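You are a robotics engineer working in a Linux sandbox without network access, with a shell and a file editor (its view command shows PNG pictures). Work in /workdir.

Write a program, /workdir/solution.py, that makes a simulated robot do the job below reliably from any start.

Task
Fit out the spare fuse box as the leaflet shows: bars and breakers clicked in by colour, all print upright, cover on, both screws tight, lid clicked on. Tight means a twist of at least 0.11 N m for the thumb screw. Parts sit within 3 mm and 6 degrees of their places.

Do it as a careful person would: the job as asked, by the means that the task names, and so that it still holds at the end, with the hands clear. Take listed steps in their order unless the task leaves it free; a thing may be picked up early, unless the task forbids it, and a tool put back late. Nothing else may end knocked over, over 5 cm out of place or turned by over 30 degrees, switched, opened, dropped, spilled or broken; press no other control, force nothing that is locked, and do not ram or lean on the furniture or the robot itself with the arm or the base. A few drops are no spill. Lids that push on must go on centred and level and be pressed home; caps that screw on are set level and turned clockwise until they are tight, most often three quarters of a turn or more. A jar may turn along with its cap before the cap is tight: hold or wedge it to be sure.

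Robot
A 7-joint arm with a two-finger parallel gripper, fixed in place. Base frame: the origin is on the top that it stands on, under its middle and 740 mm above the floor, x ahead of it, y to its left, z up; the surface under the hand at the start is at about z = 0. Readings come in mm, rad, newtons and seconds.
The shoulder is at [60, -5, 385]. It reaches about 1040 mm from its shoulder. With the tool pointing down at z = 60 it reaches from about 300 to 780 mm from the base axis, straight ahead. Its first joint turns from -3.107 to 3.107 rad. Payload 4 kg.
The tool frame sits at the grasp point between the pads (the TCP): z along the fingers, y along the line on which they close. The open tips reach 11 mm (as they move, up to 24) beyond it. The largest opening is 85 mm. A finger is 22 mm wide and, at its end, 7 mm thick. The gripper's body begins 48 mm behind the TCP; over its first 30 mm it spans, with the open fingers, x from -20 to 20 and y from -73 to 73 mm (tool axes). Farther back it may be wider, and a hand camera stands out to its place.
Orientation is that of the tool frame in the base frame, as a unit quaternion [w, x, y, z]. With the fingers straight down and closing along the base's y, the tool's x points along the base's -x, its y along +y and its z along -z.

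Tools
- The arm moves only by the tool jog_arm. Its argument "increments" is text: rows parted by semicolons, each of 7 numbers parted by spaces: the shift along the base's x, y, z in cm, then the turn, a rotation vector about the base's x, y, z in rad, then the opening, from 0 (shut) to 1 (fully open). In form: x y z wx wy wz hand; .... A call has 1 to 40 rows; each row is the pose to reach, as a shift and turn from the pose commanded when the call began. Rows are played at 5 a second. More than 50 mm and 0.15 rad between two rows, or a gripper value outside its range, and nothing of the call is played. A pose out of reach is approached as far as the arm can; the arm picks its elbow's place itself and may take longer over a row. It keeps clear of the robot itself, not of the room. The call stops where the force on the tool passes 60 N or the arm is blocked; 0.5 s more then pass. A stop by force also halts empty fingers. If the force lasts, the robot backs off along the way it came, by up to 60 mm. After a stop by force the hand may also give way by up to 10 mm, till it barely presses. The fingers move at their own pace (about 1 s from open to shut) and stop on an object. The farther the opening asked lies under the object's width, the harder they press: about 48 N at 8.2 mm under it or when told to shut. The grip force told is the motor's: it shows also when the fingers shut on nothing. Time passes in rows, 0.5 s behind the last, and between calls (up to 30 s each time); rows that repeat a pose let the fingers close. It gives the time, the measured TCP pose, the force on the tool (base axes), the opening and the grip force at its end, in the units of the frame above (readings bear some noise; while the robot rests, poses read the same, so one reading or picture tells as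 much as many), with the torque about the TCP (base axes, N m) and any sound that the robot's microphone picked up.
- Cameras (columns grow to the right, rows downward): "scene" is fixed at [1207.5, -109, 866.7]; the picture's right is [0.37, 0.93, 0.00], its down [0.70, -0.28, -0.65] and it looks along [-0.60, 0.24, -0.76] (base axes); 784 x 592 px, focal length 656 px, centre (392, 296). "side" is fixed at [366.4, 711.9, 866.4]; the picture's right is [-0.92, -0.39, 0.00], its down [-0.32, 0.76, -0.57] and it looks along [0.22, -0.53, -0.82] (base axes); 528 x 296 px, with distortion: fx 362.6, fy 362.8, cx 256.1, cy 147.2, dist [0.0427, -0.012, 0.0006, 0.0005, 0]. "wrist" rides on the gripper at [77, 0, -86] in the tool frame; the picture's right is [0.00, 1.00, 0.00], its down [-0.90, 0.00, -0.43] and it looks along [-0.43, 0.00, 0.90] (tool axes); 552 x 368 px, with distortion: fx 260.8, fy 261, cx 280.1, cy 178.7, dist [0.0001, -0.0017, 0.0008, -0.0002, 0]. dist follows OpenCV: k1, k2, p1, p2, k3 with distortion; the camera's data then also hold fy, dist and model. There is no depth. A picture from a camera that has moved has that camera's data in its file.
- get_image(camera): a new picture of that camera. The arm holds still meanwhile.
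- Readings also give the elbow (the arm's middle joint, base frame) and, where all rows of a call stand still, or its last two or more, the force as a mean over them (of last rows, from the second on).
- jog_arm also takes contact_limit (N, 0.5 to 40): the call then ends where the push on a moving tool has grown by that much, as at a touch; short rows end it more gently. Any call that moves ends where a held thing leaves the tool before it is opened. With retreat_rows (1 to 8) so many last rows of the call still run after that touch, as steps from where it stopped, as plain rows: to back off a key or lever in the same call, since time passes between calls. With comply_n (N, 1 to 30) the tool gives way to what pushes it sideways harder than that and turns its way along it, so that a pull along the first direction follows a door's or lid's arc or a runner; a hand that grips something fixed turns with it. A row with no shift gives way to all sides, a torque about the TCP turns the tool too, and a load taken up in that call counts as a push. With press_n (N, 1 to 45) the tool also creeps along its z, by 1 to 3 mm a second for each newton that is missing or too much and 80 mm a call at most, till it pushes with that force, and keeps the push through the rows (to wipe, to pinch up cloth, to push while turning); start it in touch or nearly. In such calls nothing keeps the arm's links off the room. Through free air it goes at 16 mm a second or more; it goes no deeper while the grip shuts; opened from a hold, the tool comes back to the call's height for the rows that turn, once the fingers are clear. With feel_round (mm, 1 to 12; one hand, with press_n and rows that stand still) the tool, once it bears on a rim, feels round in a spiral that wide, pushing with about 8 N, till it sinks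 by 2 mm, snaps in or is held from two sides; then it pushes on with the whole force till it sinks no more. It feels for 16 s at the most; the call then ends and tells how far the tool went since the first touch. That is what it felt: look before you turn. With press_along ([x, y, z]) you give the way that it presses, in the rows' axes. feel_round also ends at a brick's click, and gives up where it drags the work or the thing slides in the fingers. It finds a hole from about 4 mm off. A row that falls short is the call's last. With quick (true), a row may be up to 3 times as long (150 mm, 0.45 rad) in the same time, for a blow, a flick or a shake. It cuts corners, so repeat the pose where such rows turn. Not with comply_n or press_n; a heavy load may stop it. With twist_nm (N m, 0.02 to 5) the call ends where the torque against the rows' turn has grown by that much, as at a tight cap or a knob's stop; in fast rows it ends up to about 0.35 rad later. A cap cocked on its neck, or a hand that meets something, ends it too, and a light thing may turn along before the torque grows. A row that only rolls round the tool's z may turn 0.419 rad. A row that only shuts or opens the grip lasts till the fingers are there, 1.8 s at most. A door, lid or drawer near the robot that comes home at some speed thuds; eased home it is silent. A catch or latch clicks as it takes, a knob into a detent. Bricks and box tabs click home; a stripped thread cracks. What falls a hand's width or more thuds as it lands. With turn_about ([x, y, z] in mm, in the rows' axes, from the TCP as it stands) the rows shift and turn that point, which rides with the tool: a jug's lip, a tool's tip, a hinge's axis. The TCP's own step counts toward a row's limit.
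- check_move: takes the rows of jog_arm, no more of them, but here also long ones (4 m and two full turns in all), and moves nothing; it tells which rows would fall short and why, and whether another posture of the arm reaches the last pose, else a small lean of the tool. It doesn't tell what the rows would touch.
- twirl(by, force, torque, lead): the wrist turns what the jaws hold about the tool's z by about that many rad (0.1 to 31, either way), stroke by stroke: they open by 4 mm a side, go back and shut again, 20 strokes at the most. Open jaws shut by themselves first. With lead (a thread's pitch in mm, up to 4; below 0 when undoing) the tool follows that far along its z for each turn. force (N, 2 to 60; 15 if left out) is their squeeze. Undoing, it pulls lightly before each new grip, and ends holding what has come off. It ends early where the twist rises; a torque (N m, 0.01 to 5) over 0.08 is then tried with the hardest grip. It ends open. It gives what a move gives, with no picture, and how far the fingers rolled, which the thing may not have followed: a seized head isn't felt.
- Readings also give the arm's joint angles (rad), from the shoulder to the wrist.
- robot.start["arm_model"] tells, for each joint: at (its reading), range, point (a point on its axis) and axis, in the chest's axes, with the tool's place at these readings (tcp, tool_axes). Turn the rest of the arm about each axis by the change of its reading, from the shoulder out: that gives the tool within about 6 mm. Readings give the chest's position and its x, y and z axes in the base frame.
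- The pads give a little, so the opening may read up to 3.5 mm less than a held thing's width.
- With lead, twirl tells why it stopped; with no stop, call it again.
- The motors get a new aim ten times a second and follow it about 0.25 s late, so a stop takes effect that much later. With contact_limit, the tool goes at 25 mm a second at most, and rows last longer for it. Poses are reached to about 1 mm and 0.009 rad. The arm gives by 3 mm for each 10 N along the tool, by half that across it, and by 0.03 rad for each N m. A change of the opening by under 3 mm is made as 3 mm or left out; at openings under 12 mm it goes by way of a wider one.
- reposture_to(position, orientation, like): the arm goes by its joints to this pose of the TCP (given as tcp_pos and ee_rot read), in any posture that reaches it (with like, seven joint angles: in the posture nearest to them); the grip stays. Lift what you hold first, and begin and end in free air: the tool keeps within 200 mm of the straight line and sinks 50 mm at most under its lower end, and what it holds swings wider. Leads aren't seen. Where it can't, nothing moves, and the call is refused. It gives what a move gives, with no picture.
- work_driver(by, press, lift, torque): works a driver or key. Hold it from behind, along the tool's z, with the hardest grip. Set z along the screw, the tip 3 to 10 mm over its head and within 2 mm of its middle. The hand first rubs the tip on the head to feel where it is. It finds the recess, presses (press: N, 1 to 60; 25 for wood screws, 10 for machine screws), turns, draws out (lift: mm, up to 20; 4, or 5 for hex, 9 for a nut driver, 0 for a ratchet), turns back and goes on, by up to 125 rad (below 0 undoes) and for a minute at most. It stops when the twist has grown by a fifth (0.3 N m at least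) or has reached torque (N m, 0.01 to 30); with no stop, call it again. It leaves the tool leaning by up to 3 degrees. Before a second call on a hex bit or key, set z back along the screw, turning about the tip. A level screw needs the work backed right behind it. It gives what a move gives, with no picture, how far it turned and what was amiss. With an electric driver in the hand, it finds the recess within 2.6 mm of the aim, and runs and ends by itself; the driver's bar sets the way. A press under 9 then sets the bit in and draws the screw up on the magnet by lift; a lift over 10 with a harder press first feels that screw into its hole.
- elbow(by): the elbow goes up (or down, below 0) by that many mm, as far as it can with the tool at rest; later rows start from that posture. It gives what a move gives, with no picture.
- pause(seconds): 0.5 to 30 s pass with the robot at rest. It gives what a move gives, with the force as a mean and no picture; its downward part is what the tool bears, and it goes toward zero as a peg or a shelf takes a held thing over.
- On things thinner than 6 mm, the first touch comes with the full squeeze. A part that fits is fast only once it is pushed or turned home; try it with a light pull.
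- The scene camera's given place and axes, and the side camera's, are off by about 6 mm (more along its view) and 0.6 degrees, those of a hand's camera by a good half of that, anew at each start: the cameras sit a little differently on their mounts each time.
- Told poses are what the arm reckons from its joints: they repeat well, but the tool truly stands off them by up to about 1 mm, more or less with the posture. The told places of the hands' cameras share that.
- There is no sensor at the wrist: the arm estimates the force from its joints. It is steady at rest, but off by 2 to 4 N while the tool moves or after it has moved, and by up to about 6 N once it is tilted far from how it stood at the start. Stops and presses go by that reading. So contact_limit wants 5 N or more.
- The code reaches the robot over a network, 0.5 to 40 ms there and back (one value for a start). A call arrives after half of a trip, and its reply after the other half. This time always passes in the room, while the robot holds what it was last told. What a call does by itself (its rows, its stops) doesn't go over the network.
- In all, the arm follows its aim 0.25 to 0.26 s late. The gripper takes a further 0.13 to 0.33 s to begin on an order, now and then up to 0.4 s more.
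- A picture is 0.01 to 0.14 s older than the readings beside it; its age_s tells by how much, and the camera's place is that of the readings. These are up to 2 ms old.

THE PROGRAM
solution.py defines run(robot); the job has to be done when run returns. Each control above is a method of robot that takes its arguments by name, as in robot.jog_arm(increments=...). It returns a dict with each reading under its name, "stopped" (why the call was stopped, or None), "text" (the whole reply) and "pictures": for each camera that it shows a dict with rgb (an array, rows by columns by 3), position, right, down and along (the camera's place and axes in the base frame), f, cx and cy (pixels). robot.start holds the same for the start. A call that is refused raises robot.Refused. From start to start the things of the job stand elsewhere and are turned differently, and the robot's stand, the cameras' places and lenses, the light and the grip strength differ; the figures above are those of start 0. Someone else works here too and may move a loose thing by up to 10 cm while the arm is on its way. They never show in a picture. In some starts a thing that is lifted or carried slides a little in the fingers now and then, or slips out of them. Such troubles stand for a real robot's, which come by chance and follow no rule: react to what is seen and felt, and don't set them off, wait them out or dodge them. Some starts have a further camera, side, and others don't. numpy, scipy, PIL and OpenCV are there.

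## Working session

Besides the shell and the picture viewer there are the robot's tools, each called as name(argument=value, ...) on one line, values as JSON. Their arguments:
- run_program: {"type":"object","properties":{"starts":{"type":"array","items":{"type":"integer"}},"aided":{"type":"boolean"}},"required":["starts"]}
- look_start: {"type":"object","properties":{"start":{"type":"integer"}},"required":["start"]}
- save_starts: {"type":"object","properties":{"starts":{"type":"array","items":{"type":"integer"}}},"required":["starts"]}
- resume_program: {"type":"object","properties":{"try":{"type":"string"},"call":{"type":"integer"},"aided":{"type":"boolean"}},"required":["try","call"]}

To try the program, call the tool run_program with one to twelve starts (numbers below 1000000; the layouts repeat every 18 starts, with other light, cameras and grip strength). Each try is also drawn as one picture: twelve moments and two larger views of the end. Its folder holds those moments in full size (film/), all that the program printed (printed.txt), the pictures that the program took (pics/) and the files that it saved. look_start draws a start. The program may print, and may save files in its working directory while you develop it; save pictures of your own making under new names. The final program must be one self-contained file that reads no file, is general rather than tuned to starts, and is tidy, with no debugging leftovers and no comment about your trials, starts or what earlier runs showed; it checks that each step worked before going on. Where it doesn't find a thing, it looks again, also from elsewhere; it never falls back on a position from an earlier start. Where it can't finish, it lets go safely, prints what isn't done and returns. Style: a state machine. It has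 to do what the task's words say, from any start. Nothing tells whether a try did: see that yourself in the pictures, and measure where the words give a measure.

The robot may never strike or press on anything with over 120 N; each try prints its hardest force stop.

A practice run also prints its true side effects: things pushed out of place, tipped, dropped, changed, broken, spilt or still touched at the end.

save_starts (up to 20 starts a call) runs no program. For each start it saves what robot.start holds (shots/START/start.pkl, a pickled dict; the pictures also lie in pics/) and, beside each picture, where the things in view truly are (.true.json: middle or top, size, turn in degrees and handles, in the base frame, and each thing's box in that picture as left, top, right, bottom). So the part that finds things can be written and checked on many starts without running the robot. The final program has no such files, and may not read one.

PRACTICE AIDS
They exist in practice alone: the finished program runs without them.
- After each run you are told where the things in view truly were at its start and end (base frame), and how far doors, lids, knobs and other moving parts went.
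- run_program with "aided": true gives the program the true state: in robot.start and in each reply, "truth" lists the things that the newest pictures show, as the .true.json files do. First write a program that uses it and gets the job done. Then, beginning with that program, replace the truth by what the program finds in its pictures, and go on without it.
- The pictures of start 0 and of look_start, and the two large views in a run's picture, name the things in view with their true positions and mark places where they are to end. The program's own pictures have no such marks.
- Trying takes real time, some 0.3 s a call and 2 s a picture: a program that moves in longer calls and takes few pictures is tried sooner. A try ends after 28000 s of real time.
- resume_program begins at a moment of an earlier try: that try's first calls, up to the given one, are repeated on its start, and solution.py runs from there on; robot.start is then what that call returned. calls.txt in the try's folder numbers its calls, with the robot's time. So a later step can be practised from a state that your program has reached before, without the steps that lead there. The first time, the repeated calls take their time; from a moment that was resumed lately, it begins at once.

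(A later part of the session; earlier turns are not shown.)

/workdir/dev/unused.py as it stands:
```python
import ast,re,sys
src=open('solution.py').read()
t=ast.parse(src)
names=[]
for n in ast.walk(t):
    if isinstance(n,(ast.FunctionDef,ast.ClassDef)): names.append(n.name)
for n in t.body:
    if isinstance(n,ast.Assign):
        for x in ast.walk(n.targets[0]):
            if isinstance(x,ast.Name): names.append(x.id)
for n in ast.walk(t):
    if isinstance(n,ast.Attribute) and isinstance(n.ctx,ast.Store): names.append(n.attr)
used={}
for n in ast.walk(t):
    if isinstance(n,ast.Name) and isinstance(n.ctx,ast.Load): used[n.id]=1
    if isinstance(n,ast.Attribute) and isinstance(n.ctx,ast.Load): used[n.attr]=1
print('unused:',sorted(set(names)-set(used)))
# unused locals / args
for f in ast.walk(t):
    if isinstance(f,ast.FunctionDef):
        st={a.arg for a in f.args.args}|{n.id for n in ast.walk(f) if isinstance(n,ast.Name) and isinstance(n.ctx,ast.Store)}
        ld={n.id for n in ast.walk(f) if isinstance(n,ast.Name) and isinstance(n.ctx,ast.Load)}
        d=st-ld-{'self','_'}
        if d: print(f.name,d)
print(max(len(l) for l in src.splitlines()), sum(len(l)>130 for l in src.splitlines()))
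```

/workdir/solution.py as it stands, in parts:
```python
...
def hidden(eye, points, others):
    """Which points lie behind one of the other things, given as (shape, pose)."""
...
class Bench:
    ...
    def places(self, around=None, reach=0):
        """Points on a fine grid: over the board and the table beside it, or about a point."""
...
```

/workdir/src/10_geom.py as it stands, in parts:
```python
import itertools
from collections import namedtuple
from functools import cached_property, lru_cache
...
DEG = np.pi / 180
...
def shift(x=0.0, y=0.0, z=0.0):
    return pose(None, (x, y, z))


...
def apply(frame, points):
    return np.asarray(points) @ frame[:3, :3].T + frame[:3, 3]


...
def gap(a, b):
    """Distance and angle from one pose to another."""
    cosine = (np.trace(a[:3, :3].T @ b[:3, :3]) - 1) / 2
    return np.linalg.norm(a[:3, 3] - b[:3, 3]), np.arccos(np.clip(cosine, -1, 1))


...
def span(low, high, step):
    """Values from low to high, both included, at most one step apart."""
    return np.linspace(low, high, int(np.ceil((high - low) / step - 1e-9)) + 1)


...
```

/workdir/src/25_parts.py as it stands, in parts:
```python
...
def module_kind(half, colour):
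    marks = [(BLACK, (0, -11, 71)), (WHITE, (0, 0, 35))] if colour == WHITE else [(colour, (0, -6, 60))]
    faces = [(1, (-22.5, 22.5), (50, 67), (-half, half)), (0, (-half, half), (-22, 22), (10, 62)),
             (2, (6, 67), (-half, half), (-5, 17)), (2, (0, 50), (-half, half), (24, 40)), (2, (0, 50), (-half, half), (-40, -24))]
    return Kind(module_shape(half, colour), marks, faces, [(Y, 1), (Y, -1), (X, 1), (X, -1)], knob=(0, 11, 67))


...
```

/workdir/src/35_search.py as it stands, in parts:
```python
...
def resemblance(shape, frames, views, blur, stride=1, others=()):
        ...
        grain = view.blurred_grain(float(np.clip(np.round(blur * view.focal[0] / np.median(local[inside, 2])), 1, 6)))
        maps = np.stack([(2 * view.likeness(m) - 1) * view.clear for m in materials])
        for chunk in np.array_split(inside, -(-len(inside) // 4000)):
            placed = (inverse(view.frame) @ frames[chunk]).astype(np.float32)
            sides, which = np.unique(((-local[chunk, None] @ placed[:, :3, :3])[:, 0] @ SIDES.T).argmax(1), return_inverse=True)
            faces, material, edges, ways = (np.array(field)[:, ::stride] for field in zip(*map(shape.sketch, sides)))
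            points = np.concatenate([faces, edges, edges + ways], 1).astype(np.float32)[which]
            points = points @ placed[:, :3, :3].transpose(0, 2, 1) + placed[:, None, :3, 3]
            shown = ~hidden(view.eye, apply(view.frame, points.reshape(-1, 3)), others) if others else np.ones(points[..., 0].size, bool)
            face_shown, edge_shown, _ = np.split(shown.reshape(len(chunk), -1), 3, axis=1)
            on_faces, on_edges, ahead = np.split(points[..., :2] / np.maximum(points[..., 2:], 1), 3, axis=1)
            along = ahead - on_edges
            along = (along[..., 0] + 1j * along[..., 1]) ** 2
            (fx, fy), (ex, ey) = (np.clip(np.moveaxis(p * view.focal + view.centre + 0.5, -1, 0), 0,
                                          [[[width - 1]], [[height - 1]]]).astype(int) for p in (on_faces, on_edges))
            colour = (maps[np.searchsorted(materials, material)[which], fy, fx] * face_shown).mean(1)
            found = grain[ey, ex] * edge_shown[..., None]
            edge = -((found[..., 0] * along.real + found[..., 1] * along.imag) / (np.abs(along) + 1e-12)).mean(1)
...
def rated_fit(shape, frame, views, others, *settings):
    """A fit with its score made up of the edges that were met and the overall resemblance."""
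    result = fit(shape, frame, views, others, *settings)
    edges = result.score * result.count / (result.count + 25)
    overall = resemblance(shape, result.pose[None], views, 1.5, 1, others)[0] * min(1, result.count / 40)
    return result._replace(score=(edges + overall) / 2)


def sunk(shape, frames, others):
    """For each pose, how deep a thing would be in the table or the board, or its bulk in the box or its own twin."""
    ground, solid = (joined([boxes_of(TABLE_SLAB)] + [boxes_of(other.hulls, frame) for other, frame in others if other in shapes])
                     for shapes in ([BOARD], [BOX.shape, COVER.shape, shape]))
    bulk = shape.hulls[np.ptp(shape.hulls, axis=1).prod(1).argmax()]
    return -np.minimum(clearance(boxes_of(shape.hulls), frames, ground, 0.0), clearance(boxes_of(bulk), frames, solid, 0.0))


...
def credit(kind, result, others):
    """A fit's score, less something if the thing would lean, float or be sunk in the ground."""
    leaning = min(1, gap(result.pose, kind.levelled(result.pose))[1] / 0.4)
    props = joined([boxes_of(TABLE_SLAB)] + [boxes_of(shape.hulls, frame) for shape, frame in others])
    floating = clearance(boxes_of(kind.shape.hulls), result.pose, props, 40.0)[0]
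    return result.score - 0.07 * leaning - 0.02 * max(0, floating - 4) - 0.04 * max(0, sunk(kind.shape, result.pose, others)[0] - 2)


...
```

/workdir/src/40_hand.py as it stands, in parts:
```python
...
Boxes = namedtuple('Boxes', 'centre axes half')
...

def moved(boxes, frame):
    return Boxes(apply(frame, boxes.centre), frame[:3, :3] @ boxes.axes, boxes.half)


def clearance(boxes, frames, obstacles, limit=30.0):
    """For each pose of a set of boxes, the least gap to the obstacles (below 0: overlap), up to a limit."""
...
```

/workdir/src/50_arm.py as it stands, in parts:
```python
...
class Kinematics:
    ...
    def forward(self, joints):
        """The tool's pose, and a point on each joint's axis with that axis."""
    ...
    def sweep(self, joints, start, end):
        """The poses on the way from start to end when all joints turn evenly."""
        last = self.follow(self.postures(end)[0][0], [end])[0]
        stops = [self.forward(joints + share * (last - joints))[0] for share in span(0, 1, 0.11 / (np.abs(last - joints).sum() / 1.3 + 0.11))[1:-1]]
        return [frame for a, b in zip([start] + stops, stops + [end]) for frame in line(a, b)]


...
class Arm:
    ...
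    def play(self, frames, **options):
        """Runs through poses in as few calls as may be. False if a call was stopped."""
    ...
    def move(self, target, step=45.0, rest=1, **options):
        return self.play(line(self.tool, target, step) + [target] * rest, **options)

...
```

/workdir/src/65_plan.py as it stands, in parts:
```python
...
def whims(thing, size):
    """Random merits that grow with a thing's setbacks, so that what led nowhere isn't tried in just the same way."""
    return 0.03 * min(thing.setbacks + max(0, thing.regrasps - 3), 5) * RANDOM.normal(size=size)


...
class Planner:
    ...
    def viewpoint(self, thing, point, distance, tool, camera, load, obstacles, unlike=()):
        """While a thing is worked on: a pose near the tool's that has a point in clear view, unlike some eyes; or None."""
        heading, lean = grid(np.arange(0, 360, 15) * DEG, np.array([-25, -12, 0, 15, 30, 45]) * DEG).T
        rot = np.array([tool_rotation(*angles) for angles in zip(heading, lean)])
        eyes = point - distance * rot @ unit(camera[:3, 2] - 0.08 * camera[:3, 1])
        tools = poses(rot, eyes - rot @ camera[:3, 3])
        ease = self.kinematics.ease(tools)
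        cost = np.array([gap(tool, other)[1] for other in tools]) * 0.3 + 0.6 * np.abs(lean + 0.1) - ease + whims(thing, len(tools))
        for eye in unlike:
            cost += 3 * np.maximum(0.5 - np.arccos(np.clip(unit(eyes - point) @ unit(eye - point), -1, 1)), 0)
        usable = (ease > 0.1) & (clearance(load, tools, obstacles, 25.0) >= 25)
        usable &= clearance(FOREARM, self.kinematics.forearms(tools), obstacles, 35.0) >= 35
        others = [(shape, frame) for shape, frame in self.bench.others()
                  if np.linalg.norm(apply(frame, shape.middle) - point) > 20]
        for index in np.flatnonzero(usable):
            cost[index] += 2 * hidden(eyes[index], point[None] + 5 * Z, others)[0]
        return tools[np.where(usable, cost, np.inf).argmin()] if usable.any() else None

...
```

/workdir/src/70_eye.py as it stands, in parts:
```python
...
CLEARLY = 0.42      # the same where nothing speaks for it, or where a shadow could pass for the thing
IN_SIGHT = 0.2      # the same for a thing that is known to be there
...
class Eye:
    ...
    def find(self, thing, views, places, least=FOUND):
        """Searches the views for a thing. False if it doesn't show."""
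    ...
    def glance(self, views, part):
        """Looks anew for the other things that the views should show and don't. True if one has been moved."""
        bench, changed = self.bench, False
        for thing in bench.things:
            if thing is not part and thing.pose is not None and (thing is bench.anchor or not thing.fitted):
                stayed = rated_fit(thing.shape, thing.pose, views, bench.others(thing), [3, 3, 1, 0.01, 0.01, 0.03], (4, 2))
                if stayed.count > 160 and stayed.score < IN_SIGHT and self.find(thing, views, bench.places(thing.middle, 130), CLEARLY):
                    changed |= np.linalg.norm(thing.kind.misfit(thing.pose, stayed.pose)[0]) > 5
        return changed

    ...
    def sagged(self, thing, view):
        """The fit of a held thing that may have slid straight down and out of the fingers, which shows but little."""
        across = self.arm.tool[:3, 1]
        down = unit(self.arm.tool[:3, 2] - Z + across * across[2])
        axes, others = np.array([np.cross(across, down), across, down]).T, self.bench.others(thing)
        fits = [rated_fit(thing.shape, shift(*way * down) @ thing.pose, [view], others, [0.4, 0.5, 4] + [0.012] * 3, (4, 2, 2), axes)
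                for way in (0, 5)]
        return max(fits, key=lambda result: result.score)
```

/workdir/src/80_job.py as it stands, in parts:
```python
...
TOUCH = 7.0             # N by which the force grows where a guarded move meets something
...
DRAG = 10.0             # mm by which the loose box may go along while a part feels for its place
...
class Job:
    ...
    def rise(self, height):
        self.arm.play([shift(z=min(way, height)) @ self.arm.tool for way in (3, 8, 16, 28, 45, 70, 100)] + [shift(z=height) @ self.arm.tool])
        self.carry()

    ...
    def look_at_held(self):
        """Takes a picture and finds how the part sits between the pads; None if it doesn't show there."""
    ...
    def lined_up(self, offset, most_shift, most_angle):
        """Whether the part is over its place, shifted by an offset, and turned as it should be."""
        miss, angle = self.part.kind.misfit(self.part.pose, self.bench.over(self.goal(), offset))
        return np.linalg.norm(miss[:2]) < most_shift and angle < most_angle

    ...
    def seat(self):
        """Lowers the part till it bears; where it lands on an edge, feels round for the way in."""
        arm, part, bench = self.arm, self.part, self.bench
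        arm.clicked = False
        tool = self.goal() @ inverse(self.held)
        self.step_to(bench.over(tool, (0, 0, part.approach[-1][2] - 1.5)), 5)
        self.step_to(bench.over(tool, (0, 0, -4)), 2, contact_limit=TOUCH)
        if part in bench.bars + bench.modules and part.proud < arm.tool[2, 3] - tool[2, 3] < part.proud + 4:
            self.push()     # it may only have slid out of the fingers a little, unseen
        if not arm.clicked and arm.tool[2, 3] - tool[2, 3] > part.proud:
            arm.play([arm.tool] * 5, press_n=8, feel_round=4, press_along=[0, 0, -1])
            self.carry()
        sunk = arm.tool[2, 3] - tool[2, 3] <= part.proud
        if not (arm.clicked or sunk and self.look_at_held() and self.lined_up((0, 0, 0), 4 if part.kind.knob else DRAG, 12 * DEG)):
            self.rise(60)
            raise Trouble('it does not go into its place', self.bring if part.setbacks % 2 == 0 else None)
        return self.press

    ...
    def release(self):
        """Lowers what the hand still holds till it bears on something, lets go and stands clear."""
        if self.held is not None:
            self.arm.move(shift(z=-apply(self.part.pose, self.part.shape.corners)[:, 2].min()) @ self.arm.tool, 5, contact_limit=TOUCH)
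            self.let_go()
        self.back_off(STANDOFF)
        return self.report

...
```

```bash
cd /workdir; cp -r src dev/src_before_tidy; python3 - <<'EOF'
import re
def sub(f,a,b):
    s=open(f).read(); assert s.count(a)==1,(f,a,s.count(a)); open(f,'w').write(s.replace(a,b))
sub('src/40_hand.py','''def moved(boxes, frame):
    return Boxes(apply(frame, boxes.centre), frame[:3, :3] @ boxes.axes, boxes.half)


''','')
sub('src/25_parts.py','''(2, (6, 67), (-half, half), (-5, 17)), (2, (0, 50), (-half, half), (24, 40)), (2, (0, 50), (-half, half), (-40, -24))]''',
'''(2, (6, 67), (-half, half), (-5, 17)),
             (2, (0, 50), (-half, half), (24, 40)), (2, (0, 50), (-half, half), (-40, -24))]''')
sub('src/35_search.py','''            shown = ~hidden(view.eye, apply(view.frame, points.reshape(-1, 3)), others) if others else np.ones(points[..., 0].size, bool)
''','''            shown = np.ones(points[..., 0].size, bool)
            if others:
                shown = ~hidden(view.eye, apply(view.frame, points.reshape(-1, 3)), others)
''')
sub('src/35_search.py','''    return result.score - 0.07 * leaning - 0.02 * max(0, floating - 4) - 0.04 * max(0, sunk(kind.shape, result.pose, others)[0] - 2)
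''','''    depth = sunk(kind.shape, result.pose, others)[0]
    return result.score - 0.07 * leaning - 0.02 * max(0, floating - 4) - 0.04 * max(0, depth - 2)
''')
sub('src/50_arm.py','''        stops = [self.forward(joints + share * (last - joints))[0] for share in span(0, 1, 0.11 / (np.abs(last - joints).sum() / 1.3 + 0.11))[1:-1]]
''','''        shares = span(0, 1, 0.11 / (np.abs(last - joints).sum() / 1.3 + 0.11))[1:-1]
        stops = [self.forward(joints + share * (last - joints))[0] for share in shares]
''')
sub('src/65_plan.py','''        cost = np.array([gap(tool, other)[1] for other in tools]) * 0.3 + 0.6 * np.abs(lean + 0.1) - ease + whims(thing, len(tools))
''','''        turning = np.array([gap(tool, other)[1] for other in tools])
        cost = 0.3 * turning + 0.6 * np.abs(lean + 0.1) - ease + whims(thing, len(tools))
''')
sub('src/70_eye.py','''                if stayed.count > 160 and stayed.score < IN_SIGHT and self.find(thing, views, bench.places(thing.middle, 130), CLEARLY):
''','''                missing = stayed.count > 160 and stayed.score < IN_SIGHT
                if missing and self.find(thing, views, bench.places(thing.middle, 130), CLEARLY):
''')
sub('src/70_eye.py','''        fits = [rated_fit(thing.shape, shift(*way * down) @ thing.pose, [view], others, [0.4, 0.5, 4] + [0.012] * 3, (4, 2, 2), axes)
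''','''        slack = [0.4, 0.5, 4] + [0.012] * 3
        fits = [rated_fit(thing.shape, shift(*way * down) @ thing.pose, [view], others, slack, (4, 2, 2), axes)
''')
sub('src/80_job.py','''        self.arm.play([shift(z=min(way, height)) @ self.arm.tool for way in (3, 8, 16, 28, 45, 70, 100)] + [shift(z=height) @ self.arm.tool])
''','''        self.arm.play([shift(z=min(way, height)) @ self.arm.tool for way in (3, 8, 16, 28, 45, 70, 100, height)])
''')
sub('src/80_job.py','''        if not (arm.clicked or sunk and self.look_at_held() and self.lined_up((0, 0, 0), 4 if part.kind.knob else DRAG, 12 * DEG)):
''','''        leeway = 4 if part.kind.knob else DRAG
        if not (arm.clicked or sunk and self.look_at_held() and self.lined_up((0, 0, 0), leeway, 12 * DEG)):
''')
sub('src/80_job.py','''            self.arm.move(shift(z=-apply(self.part.pose, self.part.shape.corners)[:, 2].min()) @ self.arm.tool, 5, contact_limit=TOUCH)
''','''            height = apply(self.part.pose, self.part.shape.corners)[:, 2].min()
            self.arm.move(shift(z=-height) @ self.arm.tool, 5, contact_limit=TOUCH)
''')
sub('src/10_geom.py','''import itertools
''','''"""Fits out the fuse box as its leaflet shows: bars, main switch, breakers, cover, screws and lid.

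The things are found by fitting their shapes to pictures. A planner picks the grips, and the regrasps
that stand a lying part up. The state machine Job, at the end of this file, does the steps and checks each.
"""
import itertools
''')
EOF
dev/build.sh; python3 dev/unused.py; awk 'length>128 {print FILENAME": "FNR": "length}' solution.py; cp solution.py dev/final_b.py; md5sum solution.py
```

```text
unused: []
130 0
solution.py: 361: 130
solution.py: 758: 130
solution.py: 1056: 129
solution.py: 1462: 129
c936c86a7983b7104412fcdc6eaa2059  solution.py
```

run_program(starts=[68,69,70,71,72,73,75,76], aided=false)

```text
start 68: the program ran to its end; ended at 1171 s after 463 calls; force stops 0; side effects: none; picture: runs/033_start68/film.png
truly, at the start (base frame, mm): spare fuse box middle [527.0, 32.0, 39.0], turned 141.0 degrees; fuse box cover middle [813.0, -120.0, 36.0], turned 135.0 degrees; blue neutral bar middle [702.0, 137.0, 14.0], turned -38.0 degrees; green earth bar middle [594.0, 165.0, 16.0], turned 22.0 degrees; wide main switch module middle [557.0, 236.0, 28.0], turned 133.0 degrees; six amp breaker middle [320.0, 271.0, 48.0], turned 135.0 degrees; ten amp breaker middle [416.0, 175.0, 48.0], turned 135.0 degrees; twenty amp breaker middle [435.0, 315.0, 48.0], turned 135.0 degrees; twenty-five amp breaker middle [368.0, 223.0, 48.0], turned 135.0 degrees; thirty-two amp breaker middle [387.0, 362.0, 48.0], turned 135.0 degrees; thumb screw middle [269.0, 90.0, 10.0], turned -112.0 degrees; thumb screw middle [308.0, 156.0, 27.0], turned 135.0 degrees; smoked lid middle [654.0, -175.0, 20.0], turned -58.0 degrees; fuse box leaflet middle [383.0, -183.0, 133.0], turned 134.0 degrees; fuse box board middle [569.0, 46.0, 13.0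], turned 135.0 degrees
truly, at the end (base frame, mm): spare fuse box middle [528.0, 32.0, 39.0], turned 141.0 degrees; fuse box cover middle [528.0, 32.0, 58.0], turned 141.0 degrees; blue neutral bar middle [524.0, -36.0, 42.0], turned 141.0 degrees; green earth bar middle [462.0, 15.0, 42.0], turned -39.0 degrees; wide main switch module middle [563.0, 3.0, 56.0], turned 140.0 degrees; six amp breaker middle [542.0, 20.0, 56.0], turned 141.0 degrees; ten amp breaker middle [528.0, 32.0, 56.0], turned 141.0 degrees; twenty amp breaker middle [514.0, 43.0, 56.0], turned 141.0 degrees; twenty-five amp breaker middle [500.0, 55.0, 56.0], turned 141.0 degrees; thirty-two amp breaker middle [486.0, 66.0, 56.0], turned 140.0 degrees; thumb screw middle [609.0, -35.0, 72.0], turned -88.0 degrees; thumb screw middle [447.0, 99.0, 72.0], turned 14.0 degrees; smoked lid middle [528.0, 32.0, 89.0], turned -39.0 degrees; fuse box board middle [569.0, 46.0, 13.0], turned 135.0 degrees; fuse box leaflet middle [383.0, -183.0, 133.0], turned 134.0 degrees
The fuse box is fitted out.

start 69: the program ran to its end; ended at 1394 s after 560 calls; force stops 0; side effects: none; picture: runs/033_start69/film.png
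truly, at the start (base frame, mm): spare fuse box middle [544.0, 92.0, 39.0], turned 135.0 degrees; fuse box cover middle [813.0, -49.0, 36.0], turned 135.0 degrees; blue neutral bar middle [722.0, 129.0, 16.0], turned -131.0 degrees; green earth bar middle [601.0, 231.0, 16.0], turned -88.0 degrees; wide main switch module middle [513.0, 315.0, 28.0], turned -112.0 degrees; six amp breaker middle [320.0, 342.0, 48.0], turned 135.0 degrees; ten amp breaker middle [416.0, 246.0, 48.0], turned 135.0 degrees; twenty amp breaker middle [435.0, 385.0, 48.0], turned 135.0 degrees; twenty-five amp breaker middle [368.0, 294.0, 48.0], turned 135.0 degrees; thirty-two amp breaker middle [387.0, 433.0, 48.0], turned 135.0 degrees; thumb screw middle [337.0, 160.0, 20.0], turned 137.0 degrees; thumb screw middle [263.0, 163.0, 10.0], turned -133.0 degrees; smoked lid middle [736.0, -210.0, 20.0], turned 126.0 degrees; fuse box leaflet middle [374.0, -118.0, 133.0], turned 141.0 degrees; yellow t-shirt middle [630.0, -475.0, 22.0], its own corners (two of the hem, then the upper outer ends) [[578.0, -456.0, 3.0], [638.0, -474.0, 2.0], [610.0, -542.0, 1.0], [681.0, -363.0, 2.0]], the middle of its top edge [688.0, -482.0, 2.0], 22% lying open; fuse box board middle [569.0, 117.0, 13.0], turned 135.0 degrees
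truly, at the end (base frame, mm): spare fuse box middle [545.0, 92.0, 39.0], turned 135.0 degrees; fuse box cover middle [546.0, 92.0, 58.0], turned 135.0 degrees; blue neutral bar middle [534.0, 25.0, 42.0], turned 135.0 degrees; green earth bar middle [478.0, 82.0, 42.0], turned -46.0 degrees; wide main switch module middle [577.0, 61.0, 56.0], turned 135.0 degrees; six amp breaker middle [558.0, 80.0, 56.0], turned 135.0 degrees; ten amp breaker middle [545.0, 92.0, 56.0], turned 135.0 degrees; twenty amp breaker middle [532.0, 105.0, 56.0], turned 135.0 degrees; twenty-five amp breaker middle [520.0, 118.0, 56.0], turned 135.0 degrees; thirty-two amp breaker middle [507.0, 131.0, 56.0], turned 135.0 degrees; thumb screw middle [619.0, 18.0, 72.0], turned -97.0 degrees; thumb screw middle [471.0, 167.0, 72.0], turned -96.0 degrees; smoked lid middle [546.0, 92.0, 89.0], turned 134.0 degrees; fuse box board middle [569.0, 117.0, 13.0], turned 135.0 degrees; fuse box leaflet middle [374.0, -118.0, 133.0], turned 141.0 degrees
blue bar: it is not where it was
left screw: it is not where it was
The fuse box is fitted out.

start 70: the program ran to its end; ended at 1247 s after 495 calls; force stops 0; side effects: none; picture: runs/033_start70/film.png
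truly, at the start (base frame, mm): spare fuse box middle [544.0, 21.0, 39.0], turned 135.0 degrees; fuse box cover middle [813.0, -120.0, 36.0], turned 135.0 degrees; blue neutral bar middle [732.0, 46.0, 22.0], turned 135.0 degrees; green earth bar middle [583.0, 170.0, 16.0], turned -124.0 degrees; wide main switch module middle [251.0, 321.0, 28.0], turned 135.0 degrees; six amp breaker middle [320.0, 271.0, 48.0], turned 135.0 degrees; ten amp breaker middle [416.0, 175.0, 48.0], turned 135.0 degrees; twenty amp breaker middle [435.0, 315.0, 48.0], turned 135.0 degrees; twenty-five amp breaker middle [368.0, 223.0, 48.0], turned 135.0 degrees; thirty-two amp breaker middle [387.0, 362.0, 48.0], turned 135.0 degrees; thumb screw middle [373.0, 105.0, 20.0], turned -153.0 degrees; thumb screw middle [285.0, 129.0, 20.0], turned -91.0 degrees; smoked lid middle [755.0, -278.0, 20.0], turned 144.0 degrees
truly, at the end (base frame, mm): spare fuse box middle [545.0, 21.0, 39.0], turned 135.0 degrees; fuse box cover middle [545.0, 22.0, 58.0], turned 135.0 degrees; blue neutral bar middle [534.0, -46.0, 42.0], turned -45.0 degrees; green earth bar middle [477.0, 11.0, 42.0], turned 135.0 degrees; wide main switch module middle [576.0, -11.0, 56.0], turned 135.0 degrees; six amp breaker middle [557.0, 8.0, 56.0], turned 135.0 degrees; ten amp breaker middle [545.0, 21.0, 56.0], turned 135.0 degrees; twenty amp breaker middle [532.0, 34.0, 56.0], turned 135.0 degrees; twenty-five amp breaker middle [519.0, 47.0, 56.0], turned 135.0 degrees; thirty-two amp breaker middle [507.0, 60.0, 56.0], turned 135.0 degrees; thumb screw middle [471.0, 96.0, 72.0], turned 74.0 degrees; thumb screw middle [619.0, -53.0, 72.0], turned -120.0 degrees; smoked lid middle [545.0, 22.0,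 89.0], turned 135.0 degrees; fuse box board middle [569.0, 46.0, 13.0], turned 135.0 degrees; fuse box leaflet middle [371.0, -142.0, 133.0], turned 132.0 degrees
The fuse box is fitted out.

start 71: the program ran to its end; ended at 1491 s after 620 calls; force stops 0; side effects: none; picture: runs/033_start71/film.png
truly, at the start (base frame, mm): spare fuse box middle [580.0, -85.0, 39.0], turned 135.0 degrees; fuse box cover middle [849.0, -226.0, 36.0], turned 135.0 degrees; blue neutral bar middle [714.0, -51.0, 16.0], turned -79.0 degrees; green earth bar middle [679.0, 93.0, 14.0], turned 93.0 degrees; wide main switch module middle [527.0, 152.0, 48.0], turned 135.0 degrees; six amp breaker middle [356.0, 165.0, 48.0], turned 135.0 degrees; ten amp breaker middle [451.0, 69.0, 48.0], turned 135.0 degrees; twenty amp breaker middle [470.0, 209.0, 48.0], turned 135.0 degrees; twenty-five amp breaker middle [404.0, 117.0, 48.0], turned 135.0 degrees; thirty-two amp breaker middle [423.0, 256.0, 48.0], turned 135.0 degrees; thumb screw middle [351.0, -6.0, 20.0], turned 124.0 degrees; thumb screw middle [319.0, 4.0, 12.0], turned -39.0 degrees; smoked lid middle [735.0, -311.0, 20.0], turned 135.0 degrees; fuse box board middle [605.0, -60.0, 13.0], turned 135.0 degrees
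truly, at the end (base frame, mm): spare fuse box middle [580.0, -85.0, 39.0], turned 135.0 degrees; fuse box cover middle [580.0, -85.0, 58.0], turned 135.0 degrees; blue neutral bar middle [569.0, -152.0, 42.0], turned -44.0 degrees; green earth bar middle [513.0, -95.0, 42.0], turned 135.0 degrees; wide main switch module middle [612.0, -116.0, 56.0], turned 134.0 degrees; six amp breaker middle [593.0, -97.0, 56.0], turned 135.0 degrees; ten amp breaker middle [580.0, -85.0, 56.0], turned 135.0 degrees; twenty amp breaker middle [567.0, -72.0, 56.0], turned 135.0 degrees; twenty-five amp breaker middle [555.0, -59.0, 56.0], turned 135.0 degrees; thirty-two amp breaker middle [542.0, -46.0, 56.0], turned 135.0 degrees; thumb screw middle [506.0, -10.0, 72.0], turned 45.0 degrees; thumb screw middle [654.0, -159.0, 72.0], turned 115.0 degrees; smoked lid middle [580.0, -85.0, 89.0], turned 135.0 degrees; fuse box board middle [605.0, -60.0, 13.0], turned 135.0 degrees; fuse box leaflet middle [411.0, -278.0, 133.0], turned 132.0 degrees
green bar: it has left the fingers
green bar: it is not where it was
yellow breaker: it has left the fingers
left screw: the fingers did not shut on it
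left screw: the fingers did not shut on it
The fuse box is fitted out.

start 72: the program ran to its end; ended at 1352 s after 550 calls; force stops 0; side effects: none; picture: runs/033_start72/film.png
truly, at the start (base frame, mm): spare fuse box middle [529.0, 89.0, 39.0], turned -41.0 degrees; fuse box cover middle [813.0, -49.0, 36.0], turned 135.0 degrees; blue neutral bar middle [713.0, 95.0, 16.0], turned 120.0 degrees; green earth bar middle [565.0, 254.0, 16.0], turned -98.0 degrees; wide main switch module middle [630.0, 189.0, 28.0], turned 50.0 degrees; six amp breaker middle [320.0, 342.0, 48.0], turned 135.0 degrees; ten amp breaker middle [416.0, 246.0, 48.0], turned 135.0 degrees; twenty amp breaker middle [435.0, 385.0, 48.0], turned 135.0 degrees; twenty-five amp breaker middle [368.0, 294.0, 48.0], turned 135.0 degrees; thirty-two amp breaker middle [387.0, 433.0, 48.0], turned 135.0 degrees; thumb screw middle [289.0, 178.0, 20.0], turned 143.0 degrees; thumb screw middle [308.0, 226.0, 27.0], turned 135.0 degrees; smoked lid middle [706.0, -196.0, 20.0], turned -32.0 degrees; fuse box board middle [569.0, 117.0, 13.0], turned 135.0 degrees; fuse box leaflet middle [352.0, -85.0, 133.0], turned 132.0 degrees
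truly, at the end (base frame, mm): spare fuse box middle [530.0, 89.0, 39.0], turned -41.0 degrees; fuse box cover middle [530.0, 89.0, 58.0], turned -41.0 degrees; blue neutral bar middle [536.0, 157.0, 42.0], turned 139.0 degrees; green earth bar middle [596.0, 104.0, 42.0], turned -41.0 degrees; wide main switch module middle [496.0, 119.0, 56.0], turned -41.0 degrees; six amp breaker middle [516.0, 101.0, 56.0], turned -41.0 degrees; ten amp breaker middle [530.0, 89.0, 56.0], turned -41.0 degrees; twenty amp breaker middle [543.0, 77.0, 56.0], turned -41.0 degrees; twenty-five amp breaker middle [557.0, 66.0, 56.0], turned -41.0 degrees; thirty-two amp breaker middle [571.0, 54.0, 56.0], turned -41.0 degrees; thumb screw middle [609.0, 20.0, 72.0], turned -103.0 degrees; thumb screw middle [451.0, 158.0, 72.0], turned 59.0 degrees; smoked lid middle [530.0, 89.0, 89.0], turned 139.0 degrees; fuse box board middle [569.0, 117.0, 13.0], turned 135.0 degrees; fuse box leaflet middle [352.0, -85.0, 133.0], turned 132.0 degrees
green bar: it is not where it was
The fuse box is fitted out.

start 73: the program ran to its end; ended at 1305 s after 525 calls; force stops 0; side effects: none; picture: runs/033_start73/film.png
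truly, at the start (base frame, mm): spare fuse box middle [593.0, 56.0, 39.0], turned 135.0 degrees; fuse box cover middle [862.0, -83.0, 36.0], turned 135.0 degrees; blue neutral bar middle [761.0, 130.0, 16.0], turned -54.0 degrees; green earth bar middle [647.0, 217.0, 16.0], turned 94.0 degrees; wide main switch module middle [378.0, 450.0, 26.0], turned 135.0 degrees; six amp breaker middle [367.0, 304.0, 48.0], turned 135.0 degrees; ten amp breaker middle [463.0, 210.0, 48.0], turned 135.0 degrees; twenty amp breaker middle [481.0, 349.0, 48.0], turned 135.0 degrees; twenty-five amp breaker middle [415.0, 257.0, 48.0], turned 135.0 degrees; thirty-two amp breaker middle [434.0, 396.0, 48.0], turned 135.0 degrees; thumb screw middle [404.0, 96.0, 20.0], turned 146.0 degrees; thumb screw middle [276.0, 114.0, 10.0], turned 163.0 degrees; smoked lid middle [754.0, -217.0, 20.0], turned -22.0 degrees; fuse box leaflet middle [390.0, -135.0, 133.0], turned 141.0 degrees; fuse box board middle [617.0, 81.0, 13.0], turned 135.0 degrees
truly, at the end (base frame, mm): spare fuse box middle [593.0, 56.0, 39.0], turned 135.0 degrees; fuse box cover middle [593.0, 57.0, 58.0], turned -45.0 degrees; blue neutral bar middle [583.0, -11.0, 42.0], turned -45.0 degrees; green earth bar middle [526.0, 45.0, 42.0], turned -44.0 degrees; wide main switch module middle [625.0, 25.0, 56.0], turned 135.0 degrees; six amp breaker middle [606.0, 44.0, 56.0], turned 135.0 degrees; ten amp breaker middle [593.0, 56.0, 56.0], turned 135.0 degrees; twenty amp breaker middle [580.0, 69.0, 56.0], turned 135.0 degrees; twenty-five amp breaker middle [568.0, 82.0, 56.0], turned 135.0 degrees; thirty-two amp breaker middle [555.0, 94.0, 56.0], turned 135.0 degrees; thumb screw middle [518.0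, 130.0, 72.0], turned 82.0 degrees; thumb screw middle [668.0, -17.0, 72.0], turned -131.0 degrees; smoked lid middle [593.0, 57.0, 89.0], turned -45.0 degrees; fuse box board middle [618.0, 81.0, 13.0], turned 135.0 degrees; fuse box leaflet middle [390.0, -135.0, 133.0], turned 141.0 degrees
The fuse box is fitted out.

start 75: the program ran to its end; ended at 1517 s after 629 calls; force stops 0; side effects: none; picture: runs/033_start75/film.png
truly, at the start (base frame, mm): spare fuse box middle [601.0, -75.0, 39.0], turned -47.0 degrees; fuse box cover middle [911.0, -287.0, 36.0], turned 137.0 degrees; blue neutral bar middle [806.0, -78.0, 16.0], turned 72.0 degrees; green earth bar middle [643.0, 91.0, 16.0], turned 143.0 degrees; wide main switch module middle [582.0, 153.0, 28.0], turned 36.0 degrees; six amp breaker middle [356.0, 165.0, 48.0], turned 135.0 degrees; ten amp breaker middle [451.0, 69.0, 48.0], turned 135.0 degrees; twenty amp breaker middle [470.0, 209.0, 48.0], turned 135.0 degrees; twenty-five amp breaker middle [404.0, 117.0, 48.0], turned 135.0 degrees; thirty-two amp breaker middle [423.0, 256.0, 48.0], turned 135.0 degrees; thumb screw middle [441.0, 4.0, 20.0], turned 130.0 degrees; thumb screw middle [300.0, -27.0, 10.0], turned -38.0 degrees; smoked lid middle [704.0, -290.0, 20.0], turned -58.0 degrees; fuse box board middle [605.0, -60.0, 13.0], turned 135.0 degrees; fuse box leaflet middle [437.0, -311.0, 133.0], turned 134.0 degrees
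truly, at the end (base frame, mm): spare fuse box middle [602.0, -75.0, 39.0], turned -47.0 degrees; fuse box cover middle [602.0, -75.0, 58.0], turned -47.0 degrees; blue neutral bar middle [615.0, -8.0, 42.0], turned -47.0 degrees; green earth bar middle [669.0, -67.0, 42.0], turned 133.0 degrees; wide main switch module middle [571.0, -42.0, 56.0], turned -47.0 degrees; six amp breaker middle [589.0, -62.0, 56.0], turned -47.0 degrees; ten amp breaker middle [602.0, -75.0, 56.0], turned -48.0 degrees; twenty amp breaker middle [614.0, -88.0, 56.0], turned -47.0 degrees; twenty-five amp breaker middle [626.0, -101.0, 56.0], turned -47.0 degrees; thirty-two amp breaker middle [638.0, -114.0, 56.0], turned -47.0 degrees; thumb screw middle [673.0, -152.0, 72.0], turned 57.0 degrees; thumb screw middle [530.0, 2.0, 72.0], turned 52.0 degrees; smoked lid middle [602.0, -75.0, 89.0], turned -47.0 degrees; fuse box board middle [605.0, -60.0, 13.0], turned 135.0 degrees; fuse box leaflet middle [437.0, -311.0, 133.0], turned 134.0 degrees
The fuse box is fitted out.

start 76: the program ran to its end; ended at 1359 s after 534 calls; force stops 0; side effects: none; picture: runs/033_start76/film.png
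truly, at the start (base frame, mm): spare fuse box middle [547.0, -11.0, 39.0], turned -39.0 degrees; fuse box cover middle [853.0, -196.0, 36.0], turned -34.0 degrees; blue neutral bar middle [745.0, 31.0, 10.0], turned 133.0 degrees; green earth bar middle [595.0, 164.0, 16.0], turned 152.0 degrees; wide main switch module middle [474.0, 177.0, 28.0], turned -55.0 degrees; six amp breaker middle [320.0, 200.0, 48.0], turned 135.0 degrees; ten amp breaker middle [416.0, 105.0, 48.0], turned 135.0 degrees; twenty amp breaker middle [435.0, 244.0, 48.0], turned 135.0 degrees; twenty-five amp breaker middle [368.0, 152.0, 48.0], turned 135.0 degrees; thirty-two amp breaker middle [387.0, 291.0, 48.0], turned 135.0 degrees; thumb screw middle [339.0, 54.0, 27.0], turned 135.0 degrees; thumb screw middle [262.0, 42.0, 10.0], turned 87.0 degrees; smoked lid middle [711.0, -324.0, 20.0], turned 68.0 degrees
truly, at the end (base frame, mm): spare fuse box middle [547.0, -11.0, 39.0], turned -39.0 degrees; fuse box cover middle [547.0, -10.0, 58.0], turned 141.0 degrees; blue neutral bar middle [551.0, 57.0, 42.0], turned -39.0 degrees; green earth bar middle [613.0, 6.0, 42.0], turned -39.0 degrees; wide main switch module middle [513.0, 18.0, 56.0], turned -39.0 degrees; six amp breaker middle [534.0, 1.0, 56.0], turned -39.0 degrees; ten amp breaker middle [547.0, -11.0, 56.0], turned -39.0 degrees; twenty amp breaker middle [561.0, -22.0, 56.0], turned -39.0 degrees; twenty-five amp breaker middle [575.0, -34.0, 56.0], turned -39.0 degrees; thirty-two amp breaker middle [589.0, -45.0, 56.0], turned -39.0 degrees; thumb screw middle [629.0, -77.0, 72.0], turned 31.0 degrees; thumb screw middle [466.0, 56.0, 72.0], turned 107.0 degrees; smoked lid middle [547.0, -10.0, 89.0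], turned -39.0 degrees; fuse box board middle [569.0, -25.0, 13.0], turned 135.0 degrees; fuse box leaflet middle [347.0, -232.0, 133.0], turned 131.0 degrees
blue bar: it has left the fingers
The fuse box is fitted out.
```

```bash
cd /workdir; ls runs/033_start73 runs/033_start73/film; ls runs/033_start73/pics | wc -l; ls runs/033_start73/pics | tail -20; cat runs/033_start73/printed.txt | tail; grep -n -i "cover" runs/03[12]*/*.txt | grep -i "truly" | head -3; ls runs/032_start60
```

```text
runs/033_start73:
calls.txt
film
film.png
pics
printed.txt
solution.py

runs/033_start73/film:
00_0s.png
01_63s.png
02_95s.png
03_139s.png
04_209s.png
05_262s.png
06_377s.png
07_473s.png
08_653s.png
09_989s.png
10_1121s.png
11_1305s.png
354
535_wrist.json
535_wrist.png
548_wrist.json
548_wrist.png
550_wrist.json
550_wrist.png
552_wrist.json
552_wrist.png
554_wrist.json
554_wrist.png
556_wrist.json
556_wrist.png
559_wrist.json
559_wrist.png
561_wrist.json
561_wrist.png
563_wrist.json
563_wrist.png
566_wrist.json
566_wrist.png
The fuse box is fitted out.
calls.txt
film
film.png
log.txt
pics
printed.txt
s0000_find_board.pk
s0002_find_leaflet.pk
s0006_survey.pk
s0020_choose.pk
s0020_locate.pk
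s0025_reach.pk
s0026_approach.pk
s0031_grasp.pk
s0034_set_down.pk
s0043_locate.pk
s0047_reach.pk
s0048_approach.pk
s0053_grasp.pk
s0056_bring.pk
s0060_seat.pk
s0063_press.pk
s0071_choose.pk
s0071_locate.pk
s0071_note.pk
s0075_reach.pk
s0077_approach.pk
s0082_grasp.pk
s0085_set_down.pk
s0091_locate.pk
s0096_reach.pk
s0097_approach.pk
s0102_grasp.pk
s0105_bring.pk
s0109_seat.pk
s0112_press.pk
s0119_choose.pk
s0119_locate.pk
s0119_note.pk
s0125_reach.pk
s0126_approach.pk
s0131_grasp.pk
s0134_set_down.pk
s0140_locate.pk
s0145_reach.pk
s0146_approach.pk
s0151_grasp.pk
s0154_set_down.pk
s0162_locate.pk
s0167_reach.pk
s0169_approach.pk
s0174_grasp.pk
s0177_bring.pk
s0181_seat.pk
s0184_press.pk
s0193_choose.pk
s0193_locate.pk
s0193_note.pk
s0198_reach.pk
s0199_approach.pk
s0204_grasp.pk
s0207_bring.pk
s0211_seat.pk
s0214_press.pk
s0223_choose.pk
s0223_locate.pk
s0223_note.pk
s0227_reach.pk
s0228_approach.pk
s0233_grasp.pk
s0236_bring.pk
s0240_seat.pk
s0243_press.pk
s0251_choose.pk
s0251_locate.pk
s0251_note.pk
s0255_reach.pk
s0256_approach.pk
s0261_grasp.pk
s0264_bring.pk
s0268_seat.pk
s0271_press.pk
s0279_choose.pk
s0279_locate.pk
s0279_note.pk
s0283_reach.pk
s0284_approach.pk
s0289_grasp.pk
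s0292_bring.pk
s0296_seat.pk
s0299_press.pk
s0308_choose.pk
s0308_locate.pk
s0308_note.pk
s0312_reach.pk
s0313_approach.pk
s0318_grasp.pk
s0321_bring.pk
s0325_seat.pk
s0328_press.pk
s0335_choose.pk
s0335_locate.pk
s0335_note.pk
s0339_reach.pk
s0341_approach.pk
s0346_grasp.pk
s0349_bring.pk
s0356_seat.pk
s0359_press.pk
s0361_check.pk
s0365_choose.pk
s0365_locate.pk
s0365_note.pk
s0371_reach.pk
s0372_approach.pk
s0377_grasp.pk
s0380_bring.pk
s0384_seat.pk
s0387_press.pk
s0389_check.pk
s0396_choose.pk
s0396_locate.pk
s0396_note.pk
s0412_reach.pk
s0413_approach.pk
s0418_grasp.pk
s0421_bring.pk
s0425_seat.pk
s0428_press.pk
s0431_check.pk
s0439_choose.pk
s0439_note.pk
s0439_tighten.pk
s0447_choose.pk
s0447_tighten.pk
s0456_choose.pk
s0456_locate.pk
s0461_reach.pk
s0462_approach.pk
s0467_grasp.pk
s0470_bring.pk
s0474_seat.pk
s0477_press.pk
s0486_choose.pk
s0486_finish.pk
s0486_note.pk
solution.py
start.pk
v001.pk
v002.pk
v003.pk
v004.pk
v005.pk
v006.pk
v007.pk
v008.pk
v009.pk
v010.pk
v011.pk
v012.pk
v013.pk
v014.pk
v015.pk
v016.pk
v017.pk
v018.pk
v019.pk
v020.pk
v021.pk
v022.pk
v023.pk
v024.pk
v025.pk
v026.pk
v027.pk
v028.pk
v029.pk
v030.pk
v031.pk
v032.pk
v033.pk
v034.pk
v035.pk
v036.pk
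v037.pk
v038.pk
v039.pk
v040.pk
v041.pk
v042.pk
v043.pk
v044.pk
v045.pk
v046.pk
v047.pk
v048.pk
v049.pk
v050.pk
v051.pk
v052.pk
v053.pk
v054.pk
v055.pk
v056.pk
v057.pk
v058.pk
v059.pk
v060.pk
v061.pk
v062.pk
v063.pk
v064.pk
v065.pk
v066.pk
v067.pk
v068.pk
v069.pk
v070.pk
v071.pk
v072.pk
v073.pk
v074.pk
v075.pk
v076.pk
v077.pk
v078.pk
v079.pk
v080.pk
v081.pk
v082.pk
v083.pk
v084.pk
v085.pk
v086.pk
v087.pk
v088.pk
v089.pk
v090.pk
v091.pk
v092.pk
v093.pk
v094.pk
v095.pk
v096.pk
v097.pk
v098.pk
v099.pk
v100.pk
v101.pk
v102.pk
v103.pk
v104.pk
v105.pk
v106.pk
v107.pk
v108.pk
v109.pk
v110.pk
v111.pk
v112.pk
v113.pk
v114.pk
v115.pk
v116.pk
v117.pk
v118.pk
v119.pk
v120.pk
v121.pk
v122.pk
v123.pk
v124.pk
v125.pk
v126.pk
v127.pk
v128.pk
v129.pk
v130.pk
v131.pk
v132.pk
v133.pk
v134.pk
v135.pk
v136.pk
v137.pk
v138.pk
v139.pk
v140.pk
v141.pk
v142.pk
v143.pk
v144.pk
v145.pk
v146.pk
v147.pk
v148.pk
v149.pk
v150.pk
v151.pk
v152.pk
v153.pk
v154.pk
v155.pk
v156.pk
v157.pk
v158.pk
v159.pk
v160.pk
v161.pk
v162.pk
```

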